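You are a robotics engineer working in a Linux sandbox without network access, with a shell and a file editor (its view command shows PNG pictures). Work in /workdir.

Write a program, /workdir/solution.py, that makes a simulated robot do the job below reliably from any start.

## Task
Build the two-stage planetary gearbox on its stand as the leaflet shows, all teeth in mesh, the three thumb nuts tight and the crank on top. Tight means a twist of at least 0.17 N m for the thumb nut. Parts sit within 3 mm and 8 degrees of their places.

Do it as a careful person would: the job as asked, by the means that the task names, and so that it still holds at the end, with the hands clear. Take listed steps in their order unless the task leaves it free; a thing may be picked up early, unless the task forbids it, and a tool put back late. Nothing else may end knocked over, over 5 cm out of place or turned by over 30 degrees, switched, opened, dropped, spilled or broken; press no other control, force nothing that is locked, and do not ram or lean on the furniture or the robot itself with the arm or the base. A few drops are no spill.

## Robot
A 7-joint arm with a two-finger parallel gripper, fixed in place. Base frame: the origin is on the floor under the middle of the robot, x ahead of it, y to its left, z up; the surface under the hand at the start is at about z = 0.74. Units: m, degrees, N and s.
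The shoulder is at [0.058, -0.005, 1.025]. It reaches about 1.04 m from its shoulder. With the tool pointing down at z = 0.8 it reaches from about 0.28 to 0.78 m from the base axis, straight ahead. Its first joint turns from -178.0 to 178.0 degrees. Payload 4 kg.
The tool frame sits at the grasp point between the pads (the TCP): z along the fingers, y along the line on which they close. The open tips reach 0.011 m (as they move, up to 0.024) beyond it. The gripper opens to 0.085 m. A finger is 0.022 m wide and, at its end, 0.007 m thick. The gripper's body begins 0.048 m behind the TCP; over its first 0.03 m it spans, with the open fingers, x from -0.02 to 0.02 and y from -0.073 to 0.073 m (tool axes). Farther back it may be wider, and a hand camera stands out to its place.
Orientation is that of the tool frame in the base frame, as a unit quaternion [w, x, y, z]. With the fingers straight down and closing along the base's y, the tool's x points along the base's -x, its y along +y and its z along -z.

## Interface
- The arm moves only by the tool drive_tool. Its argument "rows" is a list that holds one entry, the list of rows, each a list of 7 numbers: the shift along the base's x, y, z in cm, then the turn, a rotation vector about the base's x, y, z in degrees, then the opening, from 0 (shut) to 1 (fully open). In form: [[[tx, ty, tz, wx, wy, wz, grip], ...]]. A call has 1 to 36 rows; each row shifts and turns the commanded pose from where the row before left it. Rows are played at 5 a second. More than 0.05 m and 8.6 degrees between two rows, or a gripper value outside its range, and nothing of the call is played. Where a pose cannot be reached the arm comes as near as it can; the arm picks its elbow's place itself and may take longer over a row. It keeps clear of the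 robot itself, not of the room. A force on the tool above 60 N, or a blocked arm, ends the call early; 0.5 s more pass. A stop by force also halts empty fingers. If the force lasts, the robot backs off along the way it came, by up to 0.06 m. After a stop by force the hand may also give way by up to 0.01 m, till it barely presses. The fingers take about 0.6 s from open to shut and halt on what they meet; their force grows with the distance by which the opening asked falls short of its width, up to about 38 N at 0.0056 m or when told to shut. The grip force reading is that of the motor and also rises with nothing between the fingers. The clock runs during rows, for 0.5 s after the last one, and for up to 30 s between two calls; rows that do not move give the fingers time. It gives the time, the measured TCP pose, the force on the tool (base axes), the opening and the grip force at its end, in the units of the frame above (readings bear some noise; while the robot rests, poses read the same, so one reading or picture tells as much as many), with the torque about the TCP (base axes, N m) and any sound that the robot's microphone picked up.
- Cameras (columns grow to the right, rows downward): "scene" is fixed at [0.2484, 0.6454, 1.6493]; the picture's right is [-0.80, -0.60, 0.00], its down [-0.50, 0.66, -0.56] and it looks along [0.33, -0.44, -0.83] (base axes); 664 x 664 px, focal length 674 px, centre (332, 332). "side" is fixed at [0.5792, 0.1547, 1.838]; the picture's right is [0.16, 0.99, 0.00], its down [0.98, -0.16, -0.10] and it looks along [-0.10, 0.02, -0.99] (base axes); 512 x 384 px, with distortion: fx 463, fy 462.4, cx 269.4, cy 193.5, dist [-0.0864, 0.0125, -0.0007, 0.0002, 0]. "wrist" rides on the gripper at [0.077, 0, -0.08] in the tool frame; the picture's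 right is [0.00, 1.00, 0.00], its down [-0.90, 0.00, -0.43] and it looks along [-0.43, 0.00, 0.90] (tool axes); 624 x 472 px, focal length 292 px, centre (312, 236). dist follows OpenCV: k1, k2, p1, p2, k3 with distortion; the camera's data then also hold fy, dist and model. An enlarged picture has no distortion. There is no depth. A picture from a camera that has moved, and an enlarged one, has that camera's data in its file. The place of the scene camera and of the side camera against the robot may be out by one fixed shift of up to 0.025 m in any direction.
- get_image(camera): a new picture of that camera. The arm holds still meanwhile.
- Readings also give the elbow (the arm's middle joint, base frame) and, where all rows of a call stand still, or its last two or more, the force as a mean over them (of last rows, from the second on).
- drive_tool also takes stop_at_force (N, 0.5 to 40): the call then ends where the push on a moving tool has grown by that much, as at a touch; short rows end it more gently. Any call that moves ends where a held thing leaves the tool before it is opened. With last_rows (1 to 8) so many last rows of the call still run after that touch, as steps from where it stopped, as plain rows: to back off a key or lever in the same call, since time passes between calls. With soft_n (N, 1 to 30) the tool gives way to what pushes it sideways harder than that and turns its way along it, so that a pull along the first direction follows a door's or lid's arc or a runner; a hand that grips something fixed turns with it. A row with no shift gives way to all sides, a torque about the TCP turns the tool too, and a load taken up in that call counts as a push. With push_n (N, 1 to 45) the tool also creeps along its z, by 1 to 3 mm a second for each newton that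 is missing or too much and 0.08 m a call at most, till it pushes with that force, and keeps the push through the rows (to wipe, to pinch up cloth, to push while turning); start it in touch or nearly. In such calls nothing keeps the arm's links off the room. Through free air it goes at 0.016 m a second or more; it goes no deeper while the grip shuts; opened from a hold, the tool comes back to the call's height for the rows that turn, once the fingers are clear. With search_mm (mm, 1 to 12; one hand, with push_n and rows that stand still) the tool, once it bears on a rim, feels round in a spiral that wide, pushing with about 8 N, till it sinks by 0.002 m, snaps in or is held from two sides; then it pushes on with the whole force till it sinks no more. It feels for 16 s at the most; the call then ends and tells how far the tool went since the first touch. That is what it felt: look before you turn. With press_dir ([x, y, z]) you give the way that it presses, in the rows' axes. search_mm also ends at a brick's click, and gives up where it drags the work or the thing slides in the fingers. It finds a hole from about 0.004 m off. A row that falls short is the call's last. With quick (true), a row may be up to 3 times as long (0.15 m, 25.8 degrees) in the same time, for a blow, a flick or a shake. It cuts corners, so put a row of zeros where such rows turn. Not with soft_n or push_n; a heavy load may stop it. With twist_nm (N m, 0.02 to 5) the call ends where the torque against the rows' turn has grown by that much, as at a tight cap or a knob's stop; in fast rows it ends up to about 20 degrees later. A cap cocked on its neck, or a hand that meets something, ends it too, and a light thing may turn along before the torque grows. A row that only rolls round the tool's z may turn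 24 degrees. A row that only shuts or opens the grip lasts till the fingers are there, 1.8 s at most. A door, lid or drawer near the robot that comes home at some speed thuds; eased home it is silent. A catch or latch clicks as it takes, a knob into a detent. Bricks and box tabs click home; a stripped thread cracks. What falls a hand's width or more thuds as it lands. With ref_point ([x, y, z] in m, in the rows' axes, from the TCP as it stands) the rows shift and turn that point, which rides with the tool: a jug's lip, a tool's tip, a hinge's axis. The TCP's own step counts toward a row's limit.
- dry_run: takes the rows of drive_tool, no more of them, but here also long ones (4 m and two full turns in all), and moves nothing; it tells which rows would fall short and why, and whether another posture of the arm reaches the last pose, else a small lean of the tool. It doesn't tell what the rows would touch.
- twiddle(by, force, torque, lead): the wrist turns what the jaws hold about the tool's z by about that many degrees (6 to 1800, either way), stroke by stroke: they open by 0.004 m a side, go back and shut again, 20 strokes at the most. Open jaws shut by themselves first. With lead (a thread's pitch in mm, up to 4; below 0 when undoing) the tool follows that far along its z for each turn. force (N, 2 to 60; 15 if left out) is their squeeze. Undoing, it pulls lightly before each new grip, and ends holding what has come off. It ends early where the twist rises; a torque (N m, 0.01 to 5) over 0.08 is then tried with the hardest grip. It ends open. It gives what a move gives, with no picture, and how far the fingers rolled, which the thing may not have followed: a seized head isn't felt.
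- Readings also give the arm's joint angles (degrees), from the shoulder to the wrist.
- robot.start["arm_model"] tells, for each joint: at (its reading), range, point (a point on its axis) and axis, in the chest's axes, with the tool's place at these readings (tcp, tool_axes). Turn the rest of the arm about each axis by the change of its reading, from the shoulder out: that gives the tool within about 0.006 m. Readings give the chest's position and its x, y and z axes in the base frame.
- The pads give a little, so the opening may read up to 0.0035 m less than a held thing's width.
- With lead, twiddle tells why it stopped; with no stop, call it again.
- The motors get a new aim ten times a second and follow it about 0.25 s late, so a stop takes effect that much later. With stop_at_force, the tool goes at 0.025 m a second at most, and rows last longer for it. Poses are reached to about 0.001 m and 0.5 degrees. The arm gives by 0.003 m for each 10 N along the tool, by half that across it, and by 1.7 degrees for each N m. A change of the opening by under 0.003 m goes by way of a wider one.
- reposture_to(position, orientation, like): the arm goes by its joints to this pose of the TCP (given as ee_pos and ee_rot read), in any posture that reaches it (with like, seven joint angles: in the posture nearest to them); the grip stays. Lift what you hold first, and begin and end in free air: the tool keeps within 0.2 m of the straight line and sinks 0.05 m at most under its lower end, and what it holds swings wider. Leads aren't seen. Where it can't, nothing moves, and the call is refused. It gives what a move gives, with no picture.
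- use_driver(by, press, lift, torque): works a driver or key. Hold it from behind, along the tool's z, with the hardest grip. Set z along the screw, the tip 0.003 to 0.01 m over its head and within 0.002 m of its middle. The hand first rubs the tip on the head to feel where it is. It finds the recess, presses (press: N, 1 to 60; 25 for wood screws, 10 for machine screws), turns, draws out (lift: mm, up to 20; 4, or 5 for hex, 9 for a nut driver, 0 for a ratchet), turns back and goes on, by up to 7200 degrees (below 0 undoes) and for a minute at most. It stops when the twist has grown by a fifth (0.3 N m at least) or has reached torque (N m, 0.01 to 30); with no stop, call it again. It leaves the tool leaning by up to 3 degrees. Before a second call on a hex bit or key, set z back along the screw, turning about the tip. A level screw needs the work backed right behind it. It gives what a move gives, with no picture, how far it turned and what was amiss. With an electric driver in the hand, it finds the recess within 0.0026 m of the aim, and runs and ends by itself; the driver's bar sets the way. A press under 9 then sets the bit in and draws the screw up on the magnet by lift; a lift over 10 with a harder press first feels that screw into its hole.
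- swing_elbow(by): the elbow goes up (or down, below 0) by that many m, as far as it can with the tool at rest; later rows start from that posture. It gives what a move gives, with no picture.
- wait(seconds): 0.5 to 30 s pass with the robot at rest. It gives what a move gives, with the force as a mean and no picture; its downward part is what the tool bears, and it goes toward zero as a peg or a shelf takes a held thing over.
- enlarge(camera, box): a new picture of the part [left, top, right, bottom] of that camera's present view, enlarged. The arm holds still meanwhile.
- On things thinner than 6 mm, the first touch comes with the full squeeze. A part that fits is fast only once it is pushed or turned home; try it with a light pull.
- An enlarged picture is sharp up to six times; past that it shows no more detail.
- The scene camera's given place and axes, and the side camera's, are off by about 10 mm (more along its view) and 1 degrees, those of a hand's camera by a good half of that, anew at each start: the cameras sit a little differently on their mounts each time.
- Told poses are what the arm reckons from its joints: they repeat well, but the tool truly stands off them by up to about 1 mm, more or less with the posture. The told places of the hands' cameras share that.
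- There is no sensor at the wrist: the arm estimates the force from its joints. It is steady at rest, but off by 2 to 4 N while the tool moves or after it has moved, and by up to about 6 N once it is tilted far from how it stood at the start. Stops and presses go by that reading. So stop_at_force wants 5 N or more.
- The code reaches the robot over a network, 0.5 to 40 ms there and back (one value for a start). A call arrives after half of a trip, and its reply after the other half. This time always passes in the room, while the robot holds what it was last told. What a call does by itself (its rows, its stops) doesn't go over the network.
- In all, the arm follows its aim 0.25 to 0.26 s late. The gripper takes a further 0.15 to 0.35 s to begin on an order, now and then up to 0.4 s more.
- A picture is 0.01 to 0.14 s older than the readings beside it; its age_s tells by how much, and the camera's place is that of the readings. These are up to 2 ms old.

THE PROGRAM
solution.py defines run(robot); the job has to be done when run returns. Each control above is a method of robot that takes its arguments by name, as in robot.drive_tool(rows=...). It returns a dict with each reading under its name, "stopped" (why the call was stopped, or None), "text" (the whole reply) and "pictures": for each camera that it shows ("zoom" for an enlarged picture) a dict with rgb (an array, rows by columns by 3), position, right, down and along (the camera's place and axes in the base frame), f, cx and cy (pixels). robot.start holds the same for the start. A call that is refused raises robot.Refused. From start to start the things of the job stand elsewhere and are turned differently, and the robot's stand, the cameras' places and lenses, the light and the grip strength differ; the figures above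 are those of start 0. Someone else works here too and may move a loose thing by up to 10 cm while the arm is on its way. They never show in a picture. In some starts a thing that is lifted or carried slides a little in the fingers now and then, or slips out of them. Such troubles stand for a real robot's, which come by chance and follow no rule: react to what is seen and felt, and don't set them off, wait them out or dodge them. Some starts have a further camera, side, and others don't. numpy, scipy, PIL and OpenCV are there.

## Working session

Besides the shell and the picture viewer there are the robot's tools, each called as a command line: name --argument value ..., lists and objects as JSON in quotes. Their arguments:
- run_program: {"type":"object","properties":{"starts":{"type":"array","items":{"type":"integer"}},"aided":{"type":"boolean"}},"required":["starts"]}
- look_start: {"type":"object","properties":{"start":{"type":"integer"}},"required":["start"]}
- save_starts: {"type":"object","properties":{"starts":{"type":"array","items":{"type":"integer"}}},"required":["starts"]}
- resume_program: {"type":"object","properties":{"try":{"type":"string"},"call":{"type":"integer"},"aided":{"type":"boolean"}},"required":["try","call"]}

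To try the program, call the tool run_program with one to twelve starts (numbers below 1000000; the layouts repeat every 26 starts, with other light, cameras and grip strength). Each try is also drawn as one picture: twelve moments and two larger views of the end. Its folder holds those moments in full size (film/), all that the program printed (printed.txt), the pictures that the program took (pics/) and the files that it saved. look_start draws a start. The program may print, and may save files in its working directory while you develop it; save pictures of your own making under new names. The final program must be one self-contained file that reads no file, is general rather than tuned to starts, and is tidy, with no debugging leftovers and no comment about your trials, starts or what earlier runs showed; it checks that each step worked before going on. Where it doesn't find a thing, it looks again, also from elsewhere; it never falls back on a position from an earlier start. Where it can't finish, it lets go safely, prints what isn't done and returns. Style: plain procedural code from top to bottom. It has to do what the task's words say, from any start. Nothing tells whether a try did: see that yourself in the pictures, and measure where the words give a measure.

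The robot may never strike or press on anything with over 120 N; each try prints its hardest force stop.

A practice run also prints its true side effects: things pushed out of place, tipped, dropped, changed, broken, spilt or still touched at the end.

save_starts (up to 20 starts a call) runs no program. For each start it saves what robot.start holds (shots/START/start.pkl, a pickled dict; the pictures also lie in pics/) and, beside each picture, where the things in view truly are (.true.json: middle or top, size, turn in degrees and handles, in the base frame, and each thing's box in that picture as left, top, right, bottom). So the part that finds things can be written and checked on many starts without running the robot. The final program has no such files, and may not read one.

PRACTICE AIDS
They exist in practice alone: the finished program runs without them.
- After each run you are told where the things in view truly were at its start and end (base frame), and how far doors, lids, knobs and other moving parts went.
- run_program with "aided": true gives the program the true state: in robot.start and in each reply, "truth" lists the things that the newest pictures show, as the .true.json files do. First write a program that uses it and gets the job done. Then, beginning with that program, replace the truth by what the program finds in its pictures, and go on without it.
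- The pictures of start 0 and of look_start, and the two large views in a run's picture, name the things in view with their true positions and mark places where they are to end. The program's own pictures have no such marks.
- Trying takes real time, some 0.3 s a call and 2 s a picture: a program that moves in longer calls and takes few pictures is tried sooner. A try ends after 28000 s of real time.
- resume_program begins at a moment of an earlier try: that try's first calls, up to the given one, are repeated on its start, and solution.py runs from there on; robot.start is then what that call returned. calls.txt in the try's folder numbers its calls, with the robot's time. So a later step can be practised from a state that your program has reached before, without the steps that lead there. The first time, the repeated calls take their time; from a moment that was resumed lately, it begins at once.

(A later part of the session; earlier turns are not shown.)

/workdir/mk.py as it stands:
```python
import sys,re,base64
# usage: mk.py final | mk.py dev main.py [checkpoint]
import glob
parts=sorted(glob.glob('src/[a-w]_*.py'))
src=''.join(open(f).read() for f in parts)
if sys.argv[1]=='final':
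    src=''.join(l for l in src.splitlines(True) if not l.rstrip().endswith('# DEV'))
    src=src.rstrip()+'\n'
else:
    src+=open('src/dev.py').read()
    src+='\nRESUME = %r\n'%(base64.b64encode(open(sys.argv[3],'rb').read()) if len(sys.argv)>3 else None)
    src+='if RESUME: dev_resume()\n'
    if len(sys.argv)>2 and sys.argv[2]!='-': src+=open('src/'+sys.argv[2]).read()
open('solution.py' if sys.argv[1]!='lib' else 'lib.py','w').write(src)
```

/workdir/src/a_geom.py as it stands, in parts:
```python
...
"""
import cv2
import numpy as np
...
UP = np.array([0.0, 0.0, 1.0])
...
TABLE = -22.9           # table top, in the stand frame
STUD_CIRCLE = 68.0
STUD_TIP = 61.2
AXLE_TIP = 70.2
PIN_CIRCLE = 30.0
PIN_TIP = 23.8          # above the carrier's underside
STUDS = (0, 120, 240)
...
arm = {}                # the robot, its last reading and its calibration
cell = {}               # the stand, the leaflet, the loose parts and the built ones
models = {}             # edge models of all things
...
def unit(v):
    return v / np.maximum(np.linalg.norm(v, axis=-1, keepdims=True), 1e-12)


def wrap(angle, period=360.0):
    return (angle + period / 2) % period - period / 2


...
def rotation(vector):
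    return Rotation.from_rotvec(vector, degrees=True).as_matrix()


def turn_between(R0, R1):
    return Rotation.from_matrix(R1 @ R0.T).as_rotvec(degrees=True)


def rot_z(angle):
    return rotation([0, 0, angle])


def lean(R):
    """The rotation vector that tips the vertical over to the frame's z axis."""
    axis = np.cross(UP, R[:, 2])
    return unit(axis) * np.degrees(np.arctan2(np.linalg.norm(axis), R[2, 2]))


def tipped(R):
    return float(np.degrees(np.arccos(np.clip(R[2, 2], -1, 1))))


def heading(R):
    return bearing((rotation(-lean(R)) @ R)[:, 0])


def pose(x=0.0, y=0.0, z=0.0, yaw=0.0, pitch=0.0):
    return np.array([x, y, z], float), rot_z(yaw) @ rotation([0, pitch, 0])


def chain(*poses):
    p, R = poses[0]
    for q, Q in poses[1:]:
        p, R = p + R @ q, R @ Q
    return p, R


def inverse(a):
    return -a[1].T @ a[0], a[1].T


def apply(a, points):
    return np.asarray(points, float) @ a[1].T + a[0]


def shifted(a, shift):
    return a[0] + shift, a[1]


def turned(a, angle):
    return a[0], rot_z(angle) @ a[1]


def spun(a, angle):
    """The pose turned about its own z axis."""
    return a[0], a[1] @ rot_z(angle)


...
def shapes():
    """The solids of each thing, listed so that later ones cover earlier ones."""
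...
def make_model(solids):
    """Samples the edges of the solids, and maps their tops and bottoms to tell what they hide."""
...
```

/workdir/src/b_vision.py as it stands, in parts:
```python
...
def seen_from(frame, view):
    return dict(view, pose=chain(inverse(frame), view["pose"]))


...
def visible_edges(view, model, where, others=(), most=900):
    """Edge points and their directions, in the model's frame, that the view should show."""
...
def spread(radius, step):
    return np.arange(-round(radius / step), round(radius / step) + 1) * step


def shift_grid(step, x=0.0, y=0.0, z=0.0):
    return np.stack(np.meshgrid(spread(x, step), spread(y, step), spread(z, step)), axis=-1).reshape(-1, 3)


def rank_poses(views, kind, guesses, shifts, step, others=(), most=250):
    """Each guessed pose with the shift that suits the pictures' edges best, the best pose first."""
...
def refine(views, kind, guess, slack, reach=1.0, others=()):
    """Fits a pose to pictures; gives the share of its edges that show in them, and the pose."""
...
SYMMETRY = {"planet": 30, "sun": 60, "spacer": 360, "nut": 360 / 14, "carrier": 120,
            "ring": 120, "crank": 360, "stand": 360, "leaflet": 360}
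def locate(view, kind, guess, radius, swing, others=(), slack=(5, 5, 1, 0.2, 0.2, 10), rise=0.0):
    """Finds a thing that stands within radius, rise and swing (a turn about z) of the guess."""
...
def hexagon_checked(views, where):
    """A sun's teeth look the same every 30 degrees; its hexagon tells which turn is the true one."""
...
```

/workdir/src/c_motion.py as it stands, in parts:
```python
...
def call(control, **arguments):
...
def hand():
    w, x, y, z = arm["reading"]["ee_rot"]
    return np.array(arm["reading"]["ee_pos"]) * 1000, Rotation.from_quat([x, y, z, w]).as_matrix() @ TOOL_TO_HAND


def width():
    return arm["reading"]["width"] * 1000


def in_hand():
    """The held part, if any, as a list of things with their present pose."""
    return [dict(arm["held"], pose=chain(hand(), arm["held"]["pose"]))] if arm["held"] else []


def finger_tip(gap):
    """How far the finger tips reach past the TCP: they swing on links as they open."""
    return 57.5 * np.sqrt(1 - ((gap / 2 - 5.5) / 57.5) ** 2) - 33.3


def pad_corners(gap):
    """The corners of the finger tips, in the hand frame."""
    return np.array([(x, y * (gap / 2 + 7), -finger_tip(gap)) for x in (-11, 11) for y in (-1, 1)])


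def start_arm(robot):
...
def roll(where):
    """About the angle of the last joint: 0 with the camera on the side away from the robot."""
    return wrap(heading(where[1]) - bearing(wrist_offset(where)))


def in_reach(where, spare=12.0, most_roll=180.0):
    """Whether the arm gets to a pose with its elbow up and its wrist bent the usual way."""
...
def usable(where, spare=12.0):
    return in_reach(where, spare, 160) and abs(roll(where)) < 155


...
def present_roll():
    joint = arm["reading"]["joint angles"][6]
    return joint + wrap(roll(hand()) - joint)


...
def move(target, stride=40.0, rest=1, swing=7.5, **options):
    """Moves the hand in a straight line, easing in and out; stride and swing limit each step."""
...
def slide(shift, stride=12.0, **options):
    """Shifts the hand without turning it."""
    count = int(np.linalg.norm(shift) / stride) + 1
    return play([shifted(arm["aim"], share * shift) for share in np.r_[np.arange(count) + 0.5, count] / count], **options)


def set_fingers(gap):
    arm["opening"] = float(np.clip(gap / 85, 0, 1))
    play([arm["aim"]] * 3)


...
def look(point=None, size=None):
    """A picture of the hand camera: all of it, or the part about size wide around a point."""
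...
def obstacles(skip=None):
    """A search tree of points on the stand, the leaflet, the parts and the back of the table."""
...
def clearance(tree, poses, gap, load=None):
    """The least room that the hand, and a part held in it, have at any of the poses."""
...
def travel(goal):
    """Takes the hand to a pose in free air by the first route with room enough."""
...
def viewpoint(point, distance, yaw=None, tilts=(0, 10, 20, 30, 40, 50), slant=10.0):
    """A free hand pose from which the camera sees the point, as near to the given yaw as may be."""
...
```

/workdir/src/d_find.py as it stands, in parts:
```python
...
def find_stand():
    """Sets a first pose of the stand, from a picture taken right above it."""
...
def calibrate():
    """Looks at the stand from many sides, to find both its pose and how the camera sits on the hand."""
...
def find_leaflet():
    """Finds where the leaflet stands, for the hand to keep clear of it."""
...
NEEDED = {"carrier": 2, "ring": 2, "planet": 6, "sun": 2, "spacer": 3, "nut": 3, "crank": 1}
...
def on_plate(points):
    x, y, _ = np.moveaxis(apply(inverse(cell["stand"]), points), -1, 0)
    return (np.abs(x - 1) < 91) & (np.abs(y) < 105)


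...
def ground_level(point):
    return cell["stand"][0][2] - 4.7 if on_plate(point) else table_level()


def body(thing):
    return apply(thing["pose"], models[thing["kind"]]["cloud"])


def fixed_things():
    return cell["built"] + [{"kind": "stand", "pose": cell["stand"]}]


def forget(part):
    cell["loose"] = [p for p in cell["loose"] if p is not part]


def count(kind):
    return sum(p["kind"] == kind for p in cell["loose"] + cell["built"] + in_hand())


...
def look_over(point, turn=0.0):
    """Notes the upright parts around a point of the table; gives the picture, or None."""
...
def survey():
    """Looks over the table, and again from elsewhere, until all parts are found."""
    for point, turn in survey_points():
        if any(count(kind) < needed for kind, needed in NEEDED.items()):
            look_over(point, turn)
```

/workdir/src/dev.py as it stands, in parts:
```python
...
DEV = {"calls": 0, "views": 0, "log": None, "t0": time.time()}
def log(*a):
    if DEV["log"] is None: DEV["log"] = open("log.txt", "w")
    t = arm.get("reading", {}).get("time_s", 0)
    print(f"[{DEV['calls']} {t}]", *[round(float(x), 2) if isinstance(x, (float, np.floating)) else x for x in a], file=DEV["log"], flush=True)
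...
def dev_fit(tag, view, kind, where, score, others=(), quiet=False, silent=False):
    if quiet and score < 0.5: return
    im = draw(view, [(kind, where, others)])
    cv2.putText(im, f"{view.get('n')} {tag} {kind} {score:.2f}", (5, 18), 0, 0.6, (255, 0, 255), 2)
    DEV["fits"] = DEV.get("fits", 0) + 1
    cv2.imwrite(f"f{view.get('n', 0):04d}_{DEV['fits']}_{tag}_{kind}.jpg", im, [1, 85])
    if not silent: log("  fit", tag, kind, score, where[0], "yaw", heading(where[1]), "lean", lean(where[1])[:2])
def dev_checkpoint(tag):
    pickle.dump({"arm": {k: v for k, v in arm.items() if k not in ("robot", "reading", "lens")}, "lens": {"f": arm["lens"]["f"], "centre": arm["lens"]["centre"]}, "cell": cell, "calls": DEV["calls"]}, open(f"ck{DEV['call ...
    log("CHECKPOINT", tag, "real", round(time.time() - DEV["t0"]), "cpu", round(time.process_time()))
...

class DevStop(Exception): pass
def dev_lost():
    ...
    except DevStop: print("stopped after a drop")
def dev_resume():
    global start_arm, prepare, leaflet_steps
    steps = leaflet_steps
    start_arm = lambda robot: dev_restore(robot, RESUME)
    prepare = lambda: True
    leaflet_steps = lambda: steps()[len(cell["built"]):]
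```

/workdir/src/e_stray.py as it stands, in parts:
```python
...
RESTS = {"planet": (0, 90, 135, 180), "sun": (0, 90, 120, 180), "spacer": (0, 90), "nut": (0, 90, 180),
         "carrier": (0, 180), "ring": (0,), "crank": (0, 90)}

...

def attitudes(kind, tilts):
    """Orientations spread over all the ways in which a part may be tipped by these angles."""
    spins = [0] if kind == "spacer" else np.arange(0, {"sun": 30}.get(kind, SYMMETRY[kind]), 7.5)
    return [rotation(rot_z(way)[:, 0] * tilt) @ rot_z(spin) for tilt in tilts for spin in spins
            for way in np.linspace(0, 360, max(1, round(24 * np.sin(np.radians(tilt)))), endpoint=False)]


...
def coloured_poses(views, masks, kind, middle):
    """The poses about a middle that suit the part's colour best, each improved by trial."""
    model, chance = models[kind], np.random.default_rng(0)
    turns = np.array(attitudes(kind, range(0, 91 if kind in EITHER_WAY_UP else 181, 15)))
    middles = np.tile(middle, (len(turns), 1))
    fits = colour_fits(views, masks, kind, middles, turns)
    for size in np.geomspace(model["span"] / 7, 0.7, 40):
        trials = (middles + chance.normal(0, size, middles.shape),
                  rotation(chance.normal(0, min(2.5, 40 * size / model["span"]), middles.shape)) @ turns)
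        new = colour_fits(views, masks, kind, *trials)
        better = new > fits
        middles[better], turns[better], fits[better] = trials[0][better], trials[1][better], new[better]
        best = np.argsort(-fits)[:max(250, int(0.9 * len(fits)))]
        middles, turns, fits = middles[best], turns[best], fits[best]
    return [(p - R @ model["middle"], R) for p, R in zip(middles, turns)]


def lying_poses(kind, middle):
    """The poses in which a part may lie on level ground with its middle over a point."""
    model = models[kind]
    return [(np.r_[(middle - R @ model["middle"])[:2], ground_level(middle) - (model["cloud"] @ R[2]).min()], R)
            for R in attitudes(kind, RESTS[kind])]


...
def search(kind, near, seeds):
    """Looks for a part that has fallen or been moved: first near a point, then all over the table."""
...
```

```bash
cd /workdir && python3 - <<'E'
def sub(f,a,b):
    s=open(f).read(); assert s.count(a)==1,(f,a,s.count(a)); open(f,'w').write(s.replace(a,b))
f='src/e_stray.py'
sub(f,'"crank": (0, 90)}','"crank": (0,)}')
sub(f,'''def attitudes(kind, tilts):
    """Orientations spread over all the ways in which a part may be tipped by these angles."""
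    spins = [0] if kind == "spacer" else np.arange(0, {"sun": 30}.get(kind, SYMMETRY[kind]), 7.5)
''','''def attitudes(kind, tilts, step):
    """Orientations spread over all the ways in which a part may be tipped by these angles."""
    spins = [0] if kind == "spacer" else np.arange(0, {"sun": 30}.get(kind, SYMMETRY[kind]), step)
''')
sub(f,'else 181, 15)))','else 181, 15), 7.5))')
sub(f,'attitudes(kind, RESTS[kind])]','attitudes(kind, RESTS[kind], min(7.5, 150 / model["span"]))]')
E
cat > src/f_handle.py <<'E'


# ---------------------------------------------------------------- taking parts up

# For an upright part: the width between the pads, and the height of the finger tips over its underside.
GRIPS = {"planet": (15, 12.5), "sun": (14, 22.8), "spacer": (15, 6), "nut": (24.5, 5),
         "carrier": (14, 1.5), "ring": (14.6, 1.5), "crank": (26, 1.5)}
# For a tumbled part: x, z and width of the round places at which it may be pinched.
WAISTS = {"planet": ((0, 16, 15), (0, 5, 33.3)), "sun": ((0, 25.5, 14), (0, 16, 20), (0, 5, 33.3)),
          "spacer": ((0, 10, 15), (0, 15, 15)), "nut": ((0, 8.5, 24.5),),
          "crank": ((0, 4, 26), (36, 22, 13), (-26, 10, 22))}
# How far the hand may lean, as a rotation vector in the frame of its heading.
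LEAN_RANGE = np.array([[-25, -55, 0], [25, 36, 0]])
APPROACH = 60.0


def grip_places(kind):
    """Where the fingers close on a part that is to be fitted, as poses in its frame."""
    if kind == "carrier":
        return [chain(pose(yaw=a), pose(24.5, yaw=turn)) for a in STUDS for turn in (0, 180)]
    if kind == "ring":
        return [chain(pose(yaw=a + b), pose(49.7, yaw=turn)) for a in STUDS for b in (-30, 30) for turn in (-90, 90)]
    return [pose(yaw=a) for a in range(0, 360, {"sun": 60, "crank": 180}.get(kind, 15))]


def hand_lean(R):
    return rot_z(-heading(R)) @ lean(R)


def may_lean(R):
    return tipped(R) < 60 and np.allclose(np.clip(hand_lean(R), *LEAN_RANGE), hand_lean(R), atol=0.5)


def usual_grips(part):
    """Grips from above, as (effort, the hand's pose in the part's frame, width); a far part needs a tilted hand."""
    kind = part["kind"]
    gap, height = GRIPS[kind]
    for tilt in (0, 15, 25, 35, 45, 52):
        for place in grip_places(kind):
            for offset in (0, -5, 5) if kind in ("spacer", "nut") and tilt == 0 else (0,):
                corner = pose(offset - 11 * (1 - tilt / 45), 0, height, pitch=-tilt)
                yield tilt + 40 * (tilt > 0) + abs(offset), chain(place, corner, pose(11, 0, finger_tip(gap))), gap


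def other_grips(part):
    """Grips from any side, easier the more nearly they let the hand stand the part up."""
    kind = part["kind"]
    pinches = [(pose(x, 0, z, yaw), gap) for x, z, gap in WAISTS.get(kind, ()) for yaw in range(0, 360, 15)]
    for pinch, gap in pinches or [(shifted(place, 4 * UP), GRIPS[kind][0]) for place in grip_places(kind)]:
        for pitch in np.arange(-180, 180, 9):
            turn = chain(pinch, pose(pitch=pitch))
            for offset, depth in product((0, -6, 6), (2, 5, 9)) if may_lean(part["pose"][1] @ turn[1]) else ():
                grip = chain(turn, pose(offset, 0, finger_tip(gap) - depth))
                held = {"kind": kind, "pose": inverse(grip), "width": gap}
                x, y, z = (body(held) + finger_tip(gap) * UP).T
                if not ((np.abs(x) < 12) & (z > -1) & ((z > 45) | (np.abs(np.abs(y) - gap / 2 - 10.7) < 10))).any():
                    left = dict(held, pose=chain(standing(held), held["pose"]))
                    effort = tipped(left["pose"][1]) + 2 * body(left)[:, 2].min()
                    yield effort + abs(offset) + 2 * (9 - depth) + abs(pitch) / 9, grip, gap


def standing(held):
    """The hand's pose that puts a held part down on the origin, as nearly upright as the hand can lean."""
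    R = rotation(np.clip(-lean(held["pose"][1]), *LEAN_RANGE))
    points = body(held) @ R.T
    lowest = min(points[:, 2].min(), (pad_corners(held["width"]) @ R[2]).min() - 1.5)
    return -np.r_[points[:, :2].mean(axis=0), lowest], R


def backed_off(where, distance):
    return chain(where, pose(z=distance))


def lift_height(part):
    """How far to lift a part to have it clear of the pins."""
    points = body(part)
    over_pins = cell["stand"][0][2] + AXLE_TIP + 10 - points[:, 2].min()
    return max(APPROACH, over_pins * on_plate(points).any())


def easiest(part, grips):
    """The plan for the grip that is within reach and has the most room for the least effort; or None."""
    tree, options, best, rise = obstacles(part), [], None, lift_height(part)
    for effort, grip, gap in grips:
        goal = chain(part["pose"], grip)
        if (may_lean(goal[1]) and all(p[2] > ground_level(p) + 0.8 for p in apply(goal, pad_corners(gap)))
                and all(usable(p) for p in (goal, backed_off(goal, APPROACH), shifted(goal, rise * UP)))):
            effort += abs(roll(goal) - present_roll()) / 30 + abs(roll(goal)) / 30 + abs(hand_lean(goal[1])[0])
            effort += 60 * sum(np.linalg.norm(goal[0] - p) + np.linalg.norm(turn_between(goal[1], R)) / 4 < 8
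                               for p, R in cell["blocked"])
            options.append((effort, grip, goal, gap))
    for effort, grip, goal, gap in sorted(options, key=lambda option: option[0]):
        if best and effort > best["cost"]:
            break
        track = [backed_off(goal, d) for d in (0, 7, 15, 25, 40, APPROACH)] + [shifted(goal, d * UP) for d in (20, 50)]
        for spare in (10, 6):
            room = clearance(tree, track, gap + spare)
            cost = effort + 10 - spare + 3 * max(0, 7 - room) + 10 * max(0, 3 - room)
            if room > 0.5 and (not best or cost < best["cost"]):
                best = {"part": part, "grip": grip, "width": gap, "spare": spare, "cost": cost}
                best["room"] = room  # DEV
    return best


def plan_grip(part):
    return easiest(part, usual_grips(part)) or easiest(part, other_grips(part))


def miss(part):
    """Notes that a part isn't where it was last known to be."""
    forget(part)
    cell["missing"] = part


def holding():
    """Whether the part is still between the fingers."""
    if arm["held"] and width() < 5:
        log("LOST", arm["held"]["kind"], width(), apply(inverse(cell["stand"]), in_hand()[0]["pose"][0]))  # DEV
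        miss(in_hand()[0])
        arm["held"] = None
    return arm["held"] is not None


def close_up(part):
    """Corrects a loose part's pose by a close look; tells whether it is about where it was thought to be."""
    kind, before = part["kind"], part["pose"]
    view = look(body(part).mean(axis=0), 2 * models[kind]["span"] + 36)
    swing = 12 if tipped(before[1]) < 10 else 0
    score, seen = locate(view, kind, before, 8, swing, fixed_things(), (5, 5, 0.15, 0.05, 0.05, 10 if swing else 1))
    dev_fit("close", view, kind, seen, score, fixed_things())  # DEV
    log("   moved", seen[0] - before[0])  # DEV
    if score < 0.55:
        miss(part)
        return False
    part["pose"] = hexagon_checked([view], seen) if kind == "sun" and swing else seen
    return np.linalg.norm(seen[0] - before[0]) < 5 and np.linalg.norm(turn_between(part["pose"][1], before[1])) < 15


def pick(plan):
    """Takes a close look at a part, lowers the open fingers around it, grips it and lifts it."""
    part, gap = plan["part"], plan["width"]
    arm["opening"] = (gap + plan["spare"]) / 85
    if travel(backed_off(chain(part["pose"], plan["grip"]), APPROACH)) or not close_up(part):
        return
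    goal = chain(part["pose"], plan["grip"])
    x, _, z = apply(inverse(goal), body(part)).T
    stopped = move(backed_off(goal, z[np.abs(x) < 20].max() + finger_tip(gap) + 8), 15)
    if stopped or move(goal, 4, rest=0, stop_at_force=8):
        cell["blocked"].append(goal)
    else:
        log("   at grip", apply(inverse(goal), hand()[0]), turn_between(goal[1], hand()[1]))  # DEV
        where = chain(inverse(hand()), part["pose"])
        where[0][1] = inverse(plan["grip"])[0][1]
        set_fingers(0)
        log("   gripped", width(), arm["reading"]["contact_force"])  # DEV
        if -5 < width() - gap < 3:
            forget(part)
            arm["held"] = {"kind": part["kind"], "pose": where, "width": gap}
            dev_picked()  # DEV
            slide(lift_height(part) * UP, 6 if on_plate(goal[0]) else 12)
            return
        cell["blocked"].append(goal)
        set_fingers(gap + plan["spare"])
    move(backed_off(goal, APPROACH), 15)
    miss(part)


def take(kind):
    """Picks up the easiest part of a kind; one that has fallen on the stand comes first."""
    parts = [part for part in cell["loose"] if part["kind"] == kind]
    plans = [plan for plan in map(plan_grip, [p for p in parts if on_plate(p["pose"][0])] or parts) if plan]
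    if plans:
        plan = min(plans, key=lambda option: option["cost"])
        log("PICK", kind, apply(inverse(cell["stand"]), plan["part"]["pose"][0]), "tipped", round(tipped(plan["part"]["pose"][1])), "hand", hand_lean(plan["part"]["pose"][1] @ plan["grip"][1])[:2].round(), "width", plan["width"], "room", plan["room"], "cost", plan["cost"])  # DEV
        pick(plan)
    else:
        log("NO PLAN", kind, len(parts))  # DEV
        miss(min(parts, key=lambda p: not on_plate(p["pose"][0]), default={"kind": kind, "pose": cell["stand"]}))


def measure_held(view):
    """Finds how the part sits between the fingers now: as it was gripped, unless it shows to have slid."""
    kind, before = arm["held"]["kind"], arm["held"]["pose"]
    views = [seen_from(hand(), view)]
    pads = 3 - finger_tip(width())
    swing = {"planet": 15, "nut": 13, "crank": 15}.get(kind, 0)
    turns = [spun(before, a) for a in spread(swing, 45 / models[kind]["span"])]
    near = rank_poses(views, kind, turns, shift_grid(0.4, 3, 1.6), 0.4)[0]
    tips = [chain(pose(z=pads, pitch=a), pose(z=-pads), (before[0], R)) for a in spread(24, 4) for R in (before[1], near[1])]
    far = rank_poses(views, kind, tips, shift_grid(0.8, 10, 1, 8), 0.8)[0]
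    score, seen = max((refine(views, kind, guess, (5, 2, 5, 2, 5, 5), 1.2) for guess in (near, far)),
                      key=lambda fit: fit[0])
    log("   free", score, seen[0] - before[0], turn_between(before[1], seen[1]))  # DEV
    if abs(seen[0][2] - before[0][2]) < 1.5 and tipped(before[1].T @ seen[1]) < 2.5:
        score, seen = refine(views, kind, near, (1, 1, 0.15, 0.5, 0.5, 3), 0.8)
    dev_fit("held", views[0], kind, seen, score)  # DEV
    log("   in hand", seen[0] - before[0], turn_between(before[1], seen[1]))  # DEV
    if score > 0.5:
        arm["held"]["pose"] = seen


def sits_well():
    """Whether the held part is upright, at the right height and, if it is a nut, in the middle."""
    kind, where = arm["held"]["kind"], arm["held"]["pose"]
    gap, height = GRIPS[kind]
    tips = apply(inverse(where), [0, 0, -finger_tip(gap)])
    return (tipped(where[1]) < 3 and -1.5 < tips[2] - height < 3 and -5 < width() - gap < 3
            and (kind != "nut" or np.hypot(*tips[:2]) < 2))


def best_goal(goals, rise, tree):
    """Of hand poses to come down to, the one that is easy to reach and has most room: (cost, room, index)."""
    options = []
    for index, goal in enumerate(goals):
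        if usable(goal, 5) and usable(shifted(goal, rise * UP), 5):
            room = clearance(tree, [shifted(goal, d * UP) for d in np.arange(0, rise, 8)], arm["held"]["width"] + 6)
            effort = abs(roll(goal) - present_roll()) / 60 + abs(roll(goal)) / 60
            options.append((effort + 4 * max(0, 8 - room), room, index))
    return min(options, default=(np.inf, -np.inf, 0))


def let_go(spare, shift):
    """Opens the fingers by so much and draws them away."""
    set_fingers(max(arm["held"]["width"], width()) + spare)
    arm["held"] = None
    slide(shift)


def free_places(kind, near):
    """Points of the table, nearest first, where a part has room and the upright hand reaches it."""
    tree, size = obstacles(), max(models[kind]["span"], models[kind]["height"])
    x, y = (g.ravel() for g in np.meshgrid(np.arange(-240, 80, 15.0), np.arange(-480, 480, 15.0)))
    points = apply(cell["stand"], np.c_[x, y, np.full(len(x), TABLE)])
    room = tree.query(points + 10 * UP)[0] - size
    ranked = [(np.linalg.norm(p - near) + 15 * max(0, 35 - r), *p) for p, r in zip(points, room)
              if r > 8 and not on_plate(p) and cv2.pointPolygonTest(cell["field"], (p[0], p[1]), True) > size / 2
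              and in_reach(pose(*(p + (APPROACH + 50) * UP)), 45)]
    return np.array(sorted(ranked)).reshape(-1, 4)[:, 1:]


def set_aside():
    """Stands the held part on a free place of the table, or lays it there if the hand can't turn it so far."""
    kind, near = arm["held"]["kind"], hand()[0]
    for near in free_places(kind, near)[:1]:
        look_over(near)
    if not holding():
        return
    tree = obstacles()
    for point in free_places(kind, near)[:80]:
        frames = [pose(*point, yaw) for yaw in range(0, 360, 20)]
        _, room, index = best_goal([chain(frame, standing(arm["held"])) for frame in frames], APPROACH, tree)
        if room > 7:
            break
    else:
        return
    log("ASIDE", apply(inverse(cell["stand"]), point), "hand", lean(standing(arm["held"])[1])[:2].round())  # DEV
    if travel(shifted(chain(frames[index], standing(arm["held"])), 30 * UP)) or not holding():
        return
    measure_held(look(body(in_hand()[0]).mean(axis=0), 2 * models[kind]["span"] + 30))
    goal = chain(frames[index], standing(arm["held"]))
    if holding() and not move(shifted(goal, 9 * UP), 12, rest=0):
        move(shifted(goal, -0.5 * UP), 2, rest=0, stop_at_force=6)
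    if holding():
        part = in_hand()[0]
        if tipped(part["pose"][1]) < 5 and arm["held"]["width"] == GRIPS[kind][0]:
            cell["loose"].append({"kind": kind, "pose": pose(*part["pose"][0][:2], point[2], heading(part["pose"][1]))})
            let_go(6, APPROACH * UP)
        else:
            miss(part)
            let_go(22, APPROACH * unit(UP + goal[1][:, 2]))
E
cat > src/g_build.py <<'E'


# ---------------------------------------------------------------- building

NUT_TRAVEL = 7.0        # from the start of the thread to the ring
NUT_TORQUE = 0.3        # N m: well over what is asked, as the wrist's estimate is rough


def leaflet_steps():
    """Each part in the leaflet's order: its place in the stand frame, the tip it goes over and its symmetry."""
    def step(kind, radius, angle, z, yaw, tip, period):
        return {"kind": kind, "tip": tip, "period": period, "place": pose(*(rot_z(angle)[:2, 0] * radius), z, yaw)}

    steps = []
    for carrier, ring, sun in ((0, 8, 7.5), (29.6, 37.8, 37.6)):
        steps.append(step("carrier", 0, 0, carrier, 60, AXLE_TIP, 120))
        steps.append(step("ring", 0, 0, ring, 0, STUD_TIP, 120))
        steps += [step("planet", PIN_CIRCLE, a + 60, carrier + 7.5, 15, carrier + PIN_TIP, 30) for a in STUDS]
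        steps.append(step("sun", 0, 0, sun, 0, AXLE_TIP, 60))
        steps += [step("nut" if carrier else "spacer", STUD_CIRCLE, a, ring + 9.8, 0, STUD_TIP, 15) for a in STUDS]
    return steps + [step("crank", 0, 0, 59.8, -90, AXLE_TIP, 360)]


def last_built(kind):
    return next((p for p in reversed(cell["built"]) if p["kind"] == kind), None)


def turned_by(part):
    """How far a built part is turned from the leaflet's picture."""
    step = part["step"]
    return wrap(heading(part["pose"][1]) - heading(cell["stand"][1] @ step["place"][1]), step["period"])


def anchor(view):
    """Shifts a view so that it shows the stand at its known place; gives the arm's error in this posture."""
    others = cell["built"] + in_hand()
    score, seen = locate(view, "stand", cell["stand"], 2.5, 0, others, (2, 2, 0.5, 0.02, 0.02, 0.1))
    dev_fit("base", view, "stand", seen, score, others)  # DEV
    error = seen[0] - cell["stand"][0] if score > 0.6 else np.zeros(3)
    log("   stand off", error)  # DEV
    view["pose"] = shifted(view["pose"], -error)
    return error


def all_but(part):
    return [p for p in fixed_things() if p is not part] + in_hand()


def follow(view, part):
    """Updates the pose of a built part that has play or may have been turned, if enough of it shows."""
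    kind, others = part["kind"], all_but(part)
    if len(visible_edges(view, models[kind], part["pose"], others)[0]) > 100:
        for swing in (4, 60):
            score, seen = locate(view, kind, part["pose"], 1.5, swing, others, (1, 1, 0.15, 0.3, 0.3, 3))
            dev_fit("follow", view, kind, seen, score, others)  # DEV
            if score > 0.65:
                part["pose"] = hexagon_checked([view], seen) if kind == "sun" else seen
                return


def seat(step):
    """Where a part has to go as things stand now, and by how much it has to be turned to mesh."""
    place, kind, phase = chain(cell["stand"], step["place"]), step["kind"], 0.0
    carrier, sun = last_built("carrier"), last_built("sun")
    if kind == "planet":
        pins = apply(carrier["pose"], [(*rot_z(a)[:2, 0] * PIN_CIRCLE, PIN_TIP - 4) for a in STUDS])
        for planet in cell["built"]:
            if planet["kind"] == kind and planet["step"]["tip"] == step["tip"]:
                pins = np.delete(pins, np.linalg.norm(pins - planet["pose"][0], axis=1).argmin(), axis=0)
        place[0][:2] = pins[np.linalg.norm(pins - place[0], axis=1).argmin(), :2]
        phase = wrap(-2 * turned_by(carrier), 30)
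    elif kind == "sun":
        phase = wrap(4 * turned_by(carrier), 180)
    elif kind in ("carrier", "crank") and sun:
        phase = turned_by(sun)
    return place, phase


def hand_for(place):
    """The hand's pose that has the held part at this place."""
    return chain(place, inverse(arm["held"]["pose"]))


def thread_on(step):
    """Lowers the held part over its pin and onto its place; a nut only as far as its thread."""
    kind = step["kind"]
    place, phase = seat(step)
    entry = step["tip"] - step["place"][0][2]
    depth, force = (NUT_TRAVEL - 1, 6) if kind == "nut" else (0, 12)
    above = max(AXLE_TIP + 14 - step["place"][0][2], entry + 25)
    turns = np.arange(0, 360, step["period"])
    _, room, index = best_goal([hand_for(turned(place, a + phase / 2)) for a in turns], above, obstacles())
    goal = hand_for(turned(place, turns[index]))
    log("PLACE", kind, "room", room, "roll", roll(goal), "heading", wrap(heading(goal[1]) - heading(cell["stand"][1])))  # DEV
    if np.isinf(room) or travel(shifted(goal, above * UP)):
        return False
    for x, y, twist in ((0, 0, 0), (0, 0, 0), (1, 0, 9), (-0.5, 0.9, -9), (-0.5, -0.9, 15)):
        if holding() and abs(hand()[0][2] - goal[0][2] - entry - 25) > 3:
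            move(shifted(goal, (entry + 25) * UP), 12)
        if not holding():
            return False
        view = look(place[0] + (entry + 15) * UP, 170 if kind == "ring" else 120)
        measure_held(view)
        if not (holding() and sits_well()):
            break
        error = anchor(view)
        if kind in ("planet", "sun"):
            follow(view, last_built("carrier"))
        place, phase = seat(step)
        place = turned(shifted(place, error + [x, y, 0]), turns[index])
        phase += twist if kind != "ring" else 0
        goal = hand_for(turned(place, phase))
        move(shifted(goal, (entry + 3) * UP), 12)
        log("   above", hand()[0] - goal[0], turn_between(goal[1], hand()[1]), "phase", phase, arm["reading"]["contact_force"])  # DEV
        if holding() and not move(shifted(goal, (entry - 5) * UP), 2, rest=0, stop_at_force=force):
            move(shifted(goal, depth * UP), 1 if kind == "nut" else 3, rest=0, stop_at_force=force)
        log("   down", hand()[0] - goal[0], turn_between(goal[1], hand()[1]), arm["reading"]["contact_force"], arm["reading"]["ft_torque"])  # DEV
        if holding() and hand()[0][2] - goal[0][2] < depth + 2.5:
            if kind in ("sun", "carrier", "crank") and abs(phase) > 1.5:
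                move(hand_for(place), rest=0, swing=3, twist_nm=0.3)
            return holding()
    slide((goal[0][2] + above - hand()[0][2]) * UP)
    return False


def look_at_seat(part):
    """Finds at what height a part sits on its pin; gives the view and the arm's error, or None if it isn't there."""
    kind, others = part["kind"], all_but(part)
    level = chain(cell["stand"], part["step"]["place"])[0][2]
    view = look(part["pose"][0] + 8 * UP, {"ring": 170, "nut": 100}.get(kind, 120))
    error = anchor(view)
    guess = pose(*part["pose"][0][:2], level + 9, heading(part["pose"][1]))
    guesses = [turned(guess, a) for a in spread({"nut": 12, "planet": 15, "spacer": 0, "ring": 0}.get(kind, 6), 3)]
    found = rank_poses([view], kind, guesses, shift_grid(0.6, 1.2, 1.2, 11), 0.6, others)[0]
    score, seen = refine([view], kind, found, (1, 1, 2, 0.5, 0.5, 5), 1.0, others)
    dev_fit("built", view, kind, seen, score, others)  # DEV
    log("SEATED", kind, score, apply(inverse(cell["stand"]), seen[0]) - part["step"]["place"][0], "lean", tipped(seen[1]))  # DEV
    if score < 0.6:
        return None
    part["pose"] = seen
    return view, error


def over_seat(part):
    return part["pose"][0][2] - chain(cell["stand"], part["step"]["place"])[0][2]


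def seated(part):
    """Whether a part is down on its pin and, where that matters, turned as the leaflet shows."""
    kind, step = part["kind"], part["step"]
    return (np.linalg.norm((part["pose"][0] - seat(step)[0][0])[:2]) < 3 and tipped(part["pose"][1]) < 8
            and over_seat(part) < (NUT_TRAVEL + 8 if kind == "nut" else 3)
            and (kind not in ("carrier", "ring", "crank") or abs(turned_by(part)) < 7))


def around_nut(part, error):
    """The hand's pose with the fingers around a nut on its stud, and room for the wrist to turn either way."""
    stud = chain(cell["stand"], part["step"]["place"])[0] + error
    gap, height = GRIPS["nut"]
    turn = np.clip(present_roll(), -110, 110) - present_roll()
    return pose(*(stud + (over_seat(part) + height + finger_tip(gap)) * UP), heading(hand()[1]) + turn)


def screw_down(part):
    """Turns a nut down its stud until the twist rises, then as far as the hardest grip takes it."""
    snug = False
    for _ in range(12):
        goal = around_nut(part, np.zeros(3))
        if np.linalg.norm((hand()[0] - goal[0])[:2]) > 4 or width() < 20:
            slide(max(0, goal[0][2] + 35 - hand()[0][2]) * UP)
            arm["opening"] = 40 / 85
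            travel(shifted(goal, 35 * UP))
        if not arm["held"]:
            seen = look_at_seat(part)
            if not seen:
                return False
            move(around_nut(part, seen[1]), 5, stop_at_force=10 if hand()[0][2] > goal[0][2] + 10 else 30)
        arm["held"] = None
        if snug and over_seat(part) < 2.5:
            set_fingers(0)
            move(turned(arm["aim"], -24), rest=0, swing=3, twist_nm=0.45)
            log("   last stroke", arm["reading"]["ft_torque"], arm["reading"]["stopped"], width())  # DEV
            set_fingers(40)
            return True
        angle = float(np.clip(360 * (over_seat(part) - 1.2), 250, 1800))
        stopped = call("twiddle", by=angle, lead=1.0, torque=NUT_TORQUE)["stopped"] or ""
        snug = "twist" in stopped or "too hard" in stopped
        arm.update(aim=hand(), opening=width() / 85)
    return False


def finish(part):
    """Lets go of a part on its pin, or screws it down, and looks whether it sits."""
    kind, step = part["kind"], part["step"]
    clear = max(45, AXLE_TIP + 12 - step["place"][0][2] - GRIPS[kind][1])
    if kind == "nut":
        tight = screw_down(part)
        slide(clear * UP)
        if not tight:
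            miss(part)
        return tight
    if holding():
        let_go(6, clear * UP)
    seen = look_at_seat(part)
    if not seen:
        miss(part)
        return False
    follow(seen[0], last_built("carrier") if kind == "planet" else part)
    log("   turned", turned_by(part))  # DEV
    if not seated(part):
        cell["loose"].append(part)
        return False
    part["pose"][0][2] -= over_seat(part)
    return True


def install(step):
    """Fetches a part and fits it, doing whatever comes next until it sits; tells whether it does."""
    kind, searches = step["kind"], 0
    for _ in range(40):
        part = None
        if holding():
            if sits_well() and thread_on(step):
                part = dict(in_hand()[0], step=step)
            elif holding():
                set_aside()
        elif cell["missing"]:
            lost, cell["missing"], searches = cell["missing"], None, searches + 1
            place = turned(*seat(step))
            on_pin = [shifted(place, h * UP) for h in (0, 9)] if on_plate(lost["pose"][0]) else []
            if searches > 10 or not search(kind, lost["pose"][0], on_pin):
                return False
            found = cell["loose"][-1]
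            if seated(dict(found, step=step)):
                forget(found)
                part = dict(found, step=step)
        else:
            take(kind)
        if part and finish(part):
            cell["built"].append(part)
            return True
    return False
E
cat > src/w_run.py <<'E'


# ---------------------------------------------------------------- the job

def prepare():
    """Finds the stand, the leaflet and the parts."""
    if not (find_stand() and (calibrate() or calibrate())):
        return False
    find_leaflet()
    survey()
    log("survey", {k: count(k) for k in NEEDED})  # DEV
    corners = apply(cell["stand"], [(x, y, 0) for x in (-90, 90) for y in (-105, 105)])
    places = [*corners, *(part["pose"][0] for part in cell["loose"])]
    cell["field"] = cv2.convexHull(np.float32(places)[:, :2].copy())
    dev_checkpoint("survey")  # DEV
    return True


def withdraw():
    """Puts down what the hand still holds, and takes the hand clear of the work."""
    for _ in range(3):
        if holding():
            set_aside()
    travel(chain(cell["stand"], pose(-120, 0, 220, -90)))


def run(robot):
    models.update({kind: make_model(solids) for kind, solids in shapes().items()})
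    cell.update(loose=[], built=[], blocked=[], missing=None)
    start_arm(robot)
    steps = leaflet_steps()
    if prepare():
        while steps and install(steps[0]):
            dev_checkpoint(steps[0]["kind"])  # DEV
            steps.pop(0)
        withdraw()
    print("Not done: " + ", ".join(step["kind"] for step in steps) if steps else "The gearbox is built.")
E
sed -i 's/^import cv2$/from itertools import product\n\nimport cv2/' src/a_geom.py; head -18 src/a_geom.py | tail -10
```

```text
from itertools import product

import cv2
import numpy as np
from scipy.ndimage import gaussian_filter
from scipy.spatial import cKDTree
from scipy.spatial.transform import Rotation

UP = np.array([0.0, 0.0, 1.0])
TOOL_TO_HAND = np.diag([1.0, -1.0, -1.0])
```

```bash
cd /workdir && grep -h "fit follow" runs/012_start*/log.txt | awk '{print $5, int($6*20)/20}' | sort | uniq -c | awk '{printf "%s %s:%s  ", $2,$3,$1}'; echo; python3 - <<'E'
def sub(f,a,b):
    s=open(f).read(); assert s.count(a)==1,(f,a,s.count(a)); open(f,'w').write(s.replace(a,b))
f='src/g_build.py'
sub(f,'''def anchor(view):
    """Shifts a view so that it shows the stand at its known place; gives the arm's error in this posture."""
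    others = cell["built"] + in_hand()
''','''def in_the_way(thing):
    """The things on the stand or over it that may hide this one."""
    return [p for p in fixed_things() + cell["loose"] + in_hand() if p["pose"] is not thing and on_plate(p["pose"][0])]


def anchor(view):
    """Shifts a view so that it shows the stand at its known place; gives the arm's error in this posture."""
    others = in_the_way(cell["stand"])
''')
sub(f,'def in_the_way(thing):\n    """The things on the stand or over it that may hide this one."""','def in_the_way(where):\n    """The things on the stand or over it that may hide the one with this pose."""')
sub(f,'is not thing and','is not where and')
sub(f,'''def all_but(part):
    return [p for p in fixed_things() if p is not part] + in_hand()


''','''def planets_on(carrier):
    return [p for p in cell["built"] if p["kind"] == "planet" and p["pose"][0][2] > carrier["pose"][0][2]]


''')
sub(f,'''    kind, others = part["kind"], all_but(part)
    if len(visible_edges(view, models[kind], part["pose"], others)[0]) > 100:
        for swing in (4, 60):
''','''    kind, others = part["kind"], in_the_way(part["pose"])
    if len(visible_edges(view, models[kind], part["pose"], others)[0]) > 100:
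        for swing, least in ((4, 0.65), (60, 0.72)):
''')
sub(f,'''            if score > 0.65:
                part["pose"] = hexagon''','''            if score > least:
                for planet in planets_on(part) if kind == "carrier" else ():
                    planet["pose"][0][:2] = chain(seen, inverse(part["pose"]), planet["pose"])[0][:2]
                part["pose"] = hexagon''')
sub(f,'''        for planet in cell["built"]:
            if planet["kind"] == kind and planet["step"]["tip"] == step["tip"]:
                pins = np.delete(pins, np.linalg.norm(pins - planet["pose"][0], axis=1).argmin(), axis=0)
''','''        for planet in planets_on(carrier):
            pins = np.delete(pins, np.linalg.norm(pins - planet["pose"][0], axis=1).argmin(), axis=0)
''')
sub(f,'''    kind, others = part["kind"], all_but(part)
    level''','''    kind, others = part["kind"], in_the_way(part["pose"])
    level''')
sub(f,', 5, stop_at_force=10 if hand()[0][2] > goal[0][2] + 10 else 30)',', 5, stop_at_force=12)')
sub(f,'''    if not seated(part):
        cell["loose"].append(part)
        return False
    part["pose"][0][2] -= over_seat(part)
    return True
''','''    return seated(part)
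''')
sub(f,'''                part = dict(in_hand()[0], step=step)
''','''                part = dict(in_hand()[0], step=step)
                cell["loose"].append(part)
''')
sub(f,'''            found = cell["loose"][-1]
            if seated(dict(found, step=step)):
                forget(found)
                part = dict(found, step=step)
''','''            cell["loose"][-1]["step"] = step
            part = cell["loose"][-1] if seated(cell["loose"][-1]) else None
''')
sub(f,'''        if part and finish(part):
''','''        if part and finish(part):
            forget(part)
            part["pose"][0][2] -= over_seat(part)
''')
sub(f,'''    if holding():
        let_go(6, clear * UP)
    seen = look_at_seat(part)
''','''    if arm["held"]:
        let_go(6, clear * UP)
    else:
        travel(viewpoint(part["pose"][0], 200, None, (0, 10, 20), 25) or hand())
    seen = look_at_seat(part)
''')
s=open('src/dev.py').read()
a=s.index('class DevStop'); b=s.index('def dev_resume')
s=s[:a]+'''DROP = {"chance": 0.0, "armed": None, "rng": None, "count": 0, "most": 99}
def dev_picked():
    if DROP["rng"] is None: DROP["rng"] = np.random.default_rng(int(abs(cell["stand"][0][1]) * 1000) + DEV["calls"])
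    r = DROP["rng"]
    DROP["armed"] = None
    if DROP["count"] < DROP["most"] and not on_plate(hand()[0]) and r.random() < DROP["chance"]:
        DROP["armed"] = ("radius", r.uniform(5, 150)) if r.random() < 0.75 else ("rows", int(r.integers(3, 14)))
_call = call
def call(control, **arguments):
    if DROP["armed"] and control == "drive_tool" and arm["held"]:
        rows = arguments["rows"][0]; p = in_hand()[0]["pose"][0].copy(); mode, value = DROP["armed"]
        for k, row in enumerate(rows):
            p += np.array(row[:3]) * 10
            if mode == "rows": value -= 1; DROP["armed"] = (mode, value)
            if (mode == "rows" and value <= 0) or (mode == "radius" and np.linalg.norm((p - cell["stand"][0])[:2]) < value):
                DROP["armed"] = None; DROP["count"] += 1
                wide = (arm["held"]["width"] + 5) / 85
                log("INJECT", arm["held"]["kind"], mode, apply(inverse(cell["stand"]), p))
                _call(control, rows=[rows[:k + 1] + [[0] * 6 + [wide]] * 4 + [[0] * 7] * 4])
                return dict(arm["reading"], stopped="dev drop")
        arm_rows = rows
    return _call(control, **arguments)
_run = run
def run(robot):
    try: _run(robot)
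    except Exception:
        log(traceback.format_exc()); print(traceback.format_exc()[-500:])
'''+s[b:]
open('src/dev.py','w').write(s)
open('src/x_drop.py','w').write('\nDROP.update(chance=0.3)\n')
E
grep CHECKPOINT runs/012_start11/log.txt | tail -5; python3 mk.py dev - 
```

```text
carrier 0.25:1  carrier 0.3:1  carrier 0.35:1  carrier 0.6:2  carrier 0.65:1  carrier 0.7:2  carrier 0.8:1  carrier 0.85:11  carrier 0.9:69  carrier 0.95:57  crank 0.7:4  crank 0.8:1  ring 0.65:1  ring 0.9:12  ring 0.95:4  spacer 0.7:1  spacer 0.75:8  spacer 0.8:9  spacer 0.85:6  spacer 0.9:1  sun 0.8:4  sun 0.85:13  
[285 471.0] CHECKPOINT planet real 723 cpu 69
[316 517.2] CHECKPOINT planet real 789 cpu 74
[346 565.9] CHECKPOINT planet real 856 cpu 78
[375 614.1] CHECKPOINT sun real 953 cpu 82
[399 843.0] CHECKPOINT nut real 1331 cpu 87
```

```bash
cd /workdir && cat > src/x_drop3.py <<'E'

DROP.update(chance=0.6, most=4)
_steps = leaflet_steps
leaflet_steps = lambda: _steps()[:4]
E
python3 mk.py dev x_drop3.py && python3 -c "import solution" && cat > lg.sh <<'E'
#!/bin/bash
# short log of a run folder
grep -E "${2:-INJECT|LOST|STRAY|ASIDE|NO PLAN|PICK|CHECKPOINT|Error|File|!}" $1/log.txt | cut -c1-${3:-170}
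E
chmod +x lg.sh
```

```text
(no output)
```

run_program --starts '[1,4,6]'

```text
start 1: the program ran to its end; ended at 435 s after 200 calls; force stops 0; side effects: none; picture: runs/013_start1/film.png
truly, at the start (base frame, m): planet gear middle [0.32, 0.751, 0.75], turned -22.0 degrees; planet gear middle [0.003, 0.558, 0.75], turned -158.0 degrees; planet gear middle [0.242, 0.729, 0.75], turned 78.0 degrees; planet carrier middle [0.16, 0.404, 0.752], turned -24.0 degrees; sun gear middle [0.095, 0.485, 0.755], turned 60.0 degrees; ring gear middle [0.28, 0.519, 0.745], turned -123.0 degrees; planet gear middle [0.744, 0.237, 0.75], turned 15.0 degrees; planet gear middle [0.653, 0.036, 0.75], turned 62.0 degrees; planet gear middle [0.657, 0.125, 0.75], turned -48.0 degrees; planet carrier middle [0.417, 0.135, 0.752], turned -118.0 degrees; sun gear middle [0.595, 0.013, 0.755], turned -152.0 degrees; ring gear middle [0.555, 0.255, 0.745], turned -145.0 degrees; spacer middle [0.25, 0.35, 0.75], turned -4.0 degrees; spacer middle [0.514, 0.144, 0.75], turned -41.0 degrees; spacer middle [0.458, 0.05, 0.75], turned 53.0 degrees; crank middle [0.12, 0.589, 0.757], turned -172.0 degrees
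truly, at the end (base frame, m): planet gear middle [0.32, 0.751, 0.75], turned -22.0 degrees; planet gear middle [0.003, 0.558, 0.75], turned -158.0 degrees; planet gear middle [0.242, 0.729, 0.75], turned 78.0 degrees; planet carrier middle [0.212, 0.352, 0.752], turned -25.0 degrees; sun gear middle [0.095, 0.485, 0.755], turned 60.0 degrees; ring gear middle [0.28, 0.519, 0.745], turned -123.0 degrees; planet gear middle [0.744, 0.237, 0.75], turned 15.0 degrees; planet gear middle [0.4, 0.357, 0.781], turned 86.0 degrees; planet gear middle [0.412, 0.407, 0.781], turned 22.0 degrees; planet carrier middle [0.428, 0.377, 0.775], turned 77.0 degrees; sun gear middle [0.595, 0.013, 0.755], turned -152.0 degrees; ring gear middle [0.428, 0.386, 0.776], turned -45.0 degrees; spacer middle [0.25, 0.343, 0.75], turned -8.0 degrees; spacer middle [0.514, 0.144, 0.75], turned -41.0 degrees; spacer middle [0.458, 0.05, 0.75], turned 53.0 degrees; crank middle [0.12, 0.589, 0.757], turned -172.0 degrees
The gearbox is built.

start 4: the program ran to its end; ended at 528 s after 255 calls; force stops 0; side effects: none; picture: runs/013_start4/film.png
truly, at the start (base frame, m): planet gear middle [0.403, 0.202, 0.75], turned 28.0 degrees; planet gear middle [0.759, 0.289, 0.75], turned 64.0 degrees; planet gear middle [0.56, 0.412, 0.75], turned 74.0 degrees; planet carrier middle [0.383, 0.294, 0.752], turned -155.0 degrees; sun gear middle [0.703, 0.418, 0.755], turned -61.0 degrees; ring gear middle [0.573, 0.29, 0.745], turned -87.0 degrees; planet gear middle [0.572, -0.277, 0.75], turned 99.0 degrees; planet gear middle [0.467, -0.35, 0.75], turned 24.0 degrees; planet gear middle [0.689, -0.289, 0.75], turned -30.0 degrees; planet carrier middle [0.413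, -0.154, 0.752], turned -165.0 degrees; sun gear middle [0.487, -0.264, 0.755], turned -176.0 degrees; ring gear middle [0.567, -0.092, 0.745], turned 69.0 degrees; spacer middle [0.467, 0.328, 0.75], turned 51.0 degrees; spacer middle [0.436, -0.08, 0.75], turned 125.0 degrees; spacer middle [0.516, 0.183, 0.75], turned 118.0 degrees; crank middle [0.411, 0.456, 0.757], turned -132.0 degrees
truly, at the end (base frame, m): planet gear middle [0.58, 0.096, 0.781], turned 45.0 degrees; planet gear middle [0.759, 0.289, 0.75], turned 64.0 degrees; planet gear middle [0.56, 0.412, 0.75], turned 74.0 degrees; planet carrier middle [0.558, 0.07, 0.775], turned -90.0 degrees; sun gear middle [0.703, 0.418, 0.755], turned -61.0 degrees; ring gear middle [0.576, 0.07, 0.776], turned -90.0 degrees; planet gear middle [0.536, 0.07, 0.781], turned 134.0 degrees; planet gear middle [0.467, -0.35, 0.75], turned 24.0 degrees; planet gear middle [0.689, -0.289, 0.75], turned -30.0 degrees; planet carrier middle [0.551, -0.096, 0.754], turned -46.0 degrees; sun gear middle [0.487, -0.264, 0.755], turned -176.0 degrees; ring gear middle [0.567, -0.093, 0.745], turned 70.0 degrees; spacer middle [0.467, 0.328, 0.75], turned 51.0 degrees; spacer middle [0.436, -0.08, 0.75], turned 125.0 degrees; spacer middle [0.516, 0.183, 0.75], turned 118.0 degrees; crank middle [0.411, 0.456, 0.757], turned -132.0 degrees
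The gearbox is built.

start 6: the program ran to its end; ended at 414 s after 194 calls; force stops 0; side effects: none; picture: runs/013_start6/film.png
truly, at the start (base frame, m): planet gear middle [0.926, -0.04, 0.75], turned -123.0 degrees; planet gear middle [0.836, 0.052, 0.75], turned 38.0 degrees; planet gear middle [0.602, 0.113, 0.75], turned -129.0 degrees; planet carrier middle [0.547, 0.015, 0.752], turned 150.0 degrees; sun gear middle [0.742, 0.096, 0.755], turned 131.0 degrees; ring gear middle [0.711, -0.041, 0.745], turned -124.0 degrees; planet gear middle [0.224, -0.469, 0.75], turned -106.0 degrees; planet gear middle [0.173, -0.389, 0.75], turned 163.0 degrees; planet gear middle [0.333, -0.586, 0.75], turned -172.0 degrees; planet carrier middle [0.246, -0.286, 0.752], turned -114.0 degrees; sun gear middle [0.415, -0.119, 0.755], turned -129.0 degrees; ring gear middle [0.398, -0.354, 0.745], turned 168.0 degrees; spacer middle [0.676, 0.203, 0.75], turned 29.0 degrees; spacer middle [0.63, 0.039, 0.75], turned -96.0 degrees; spacer middle [0.63, -0.15, 0.75], turned 52.0 degrees; crank middle [0.714, 0.154, 0.757], turned 62.0 degrees
truly, at the end (base frame, m): planet gear middle [0.926, -0.04, 0.75], turned -123.0 degrees; planet gear middle [0.836, 0.052, 0.75], turned 38.0 degrees; planet gear middle [0.499, -0.187, 0.781], turned -150.0 degrees; planet carrier middle [0.547, 0.017, 0.752], turned 152.0 degrees; sun gear middle [0.742, 0.096, 0.755], turned 131.0 degrees; ring gear middle [0.559, -0.077, 0.757], turned -87.0 degrees; planet gear middle [0.255, -0.442, 0.75], turned -121.0 degrees; planet gear middle [0.089, -0.411, 0.75], turned 163.0 degrees; planet gear middle [0.548, -0.2, 0.781], turned -2.0 degrees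; planet carrier middle [0.514, -0.203, 0.775], turned -135.0 degrees; sun gear middle [0.415, -0.119, 0.755], turned -129.0 degrees; ring gear middle [0.51, -0.211, 0.776], turned 105.0 degrees; spacer middle [0.676, 0.203, 0.75], turned 29.0 degrees; spacer middle [0.63, 0.039, 0.75], turned -96.0 degrees; spacer middle [0.63, -0.15, 0.75], turned 52.0 degrees; crank middle [0.714, 0.154, 0.757], turned 62.0 degrees
The gearbox is built.
```

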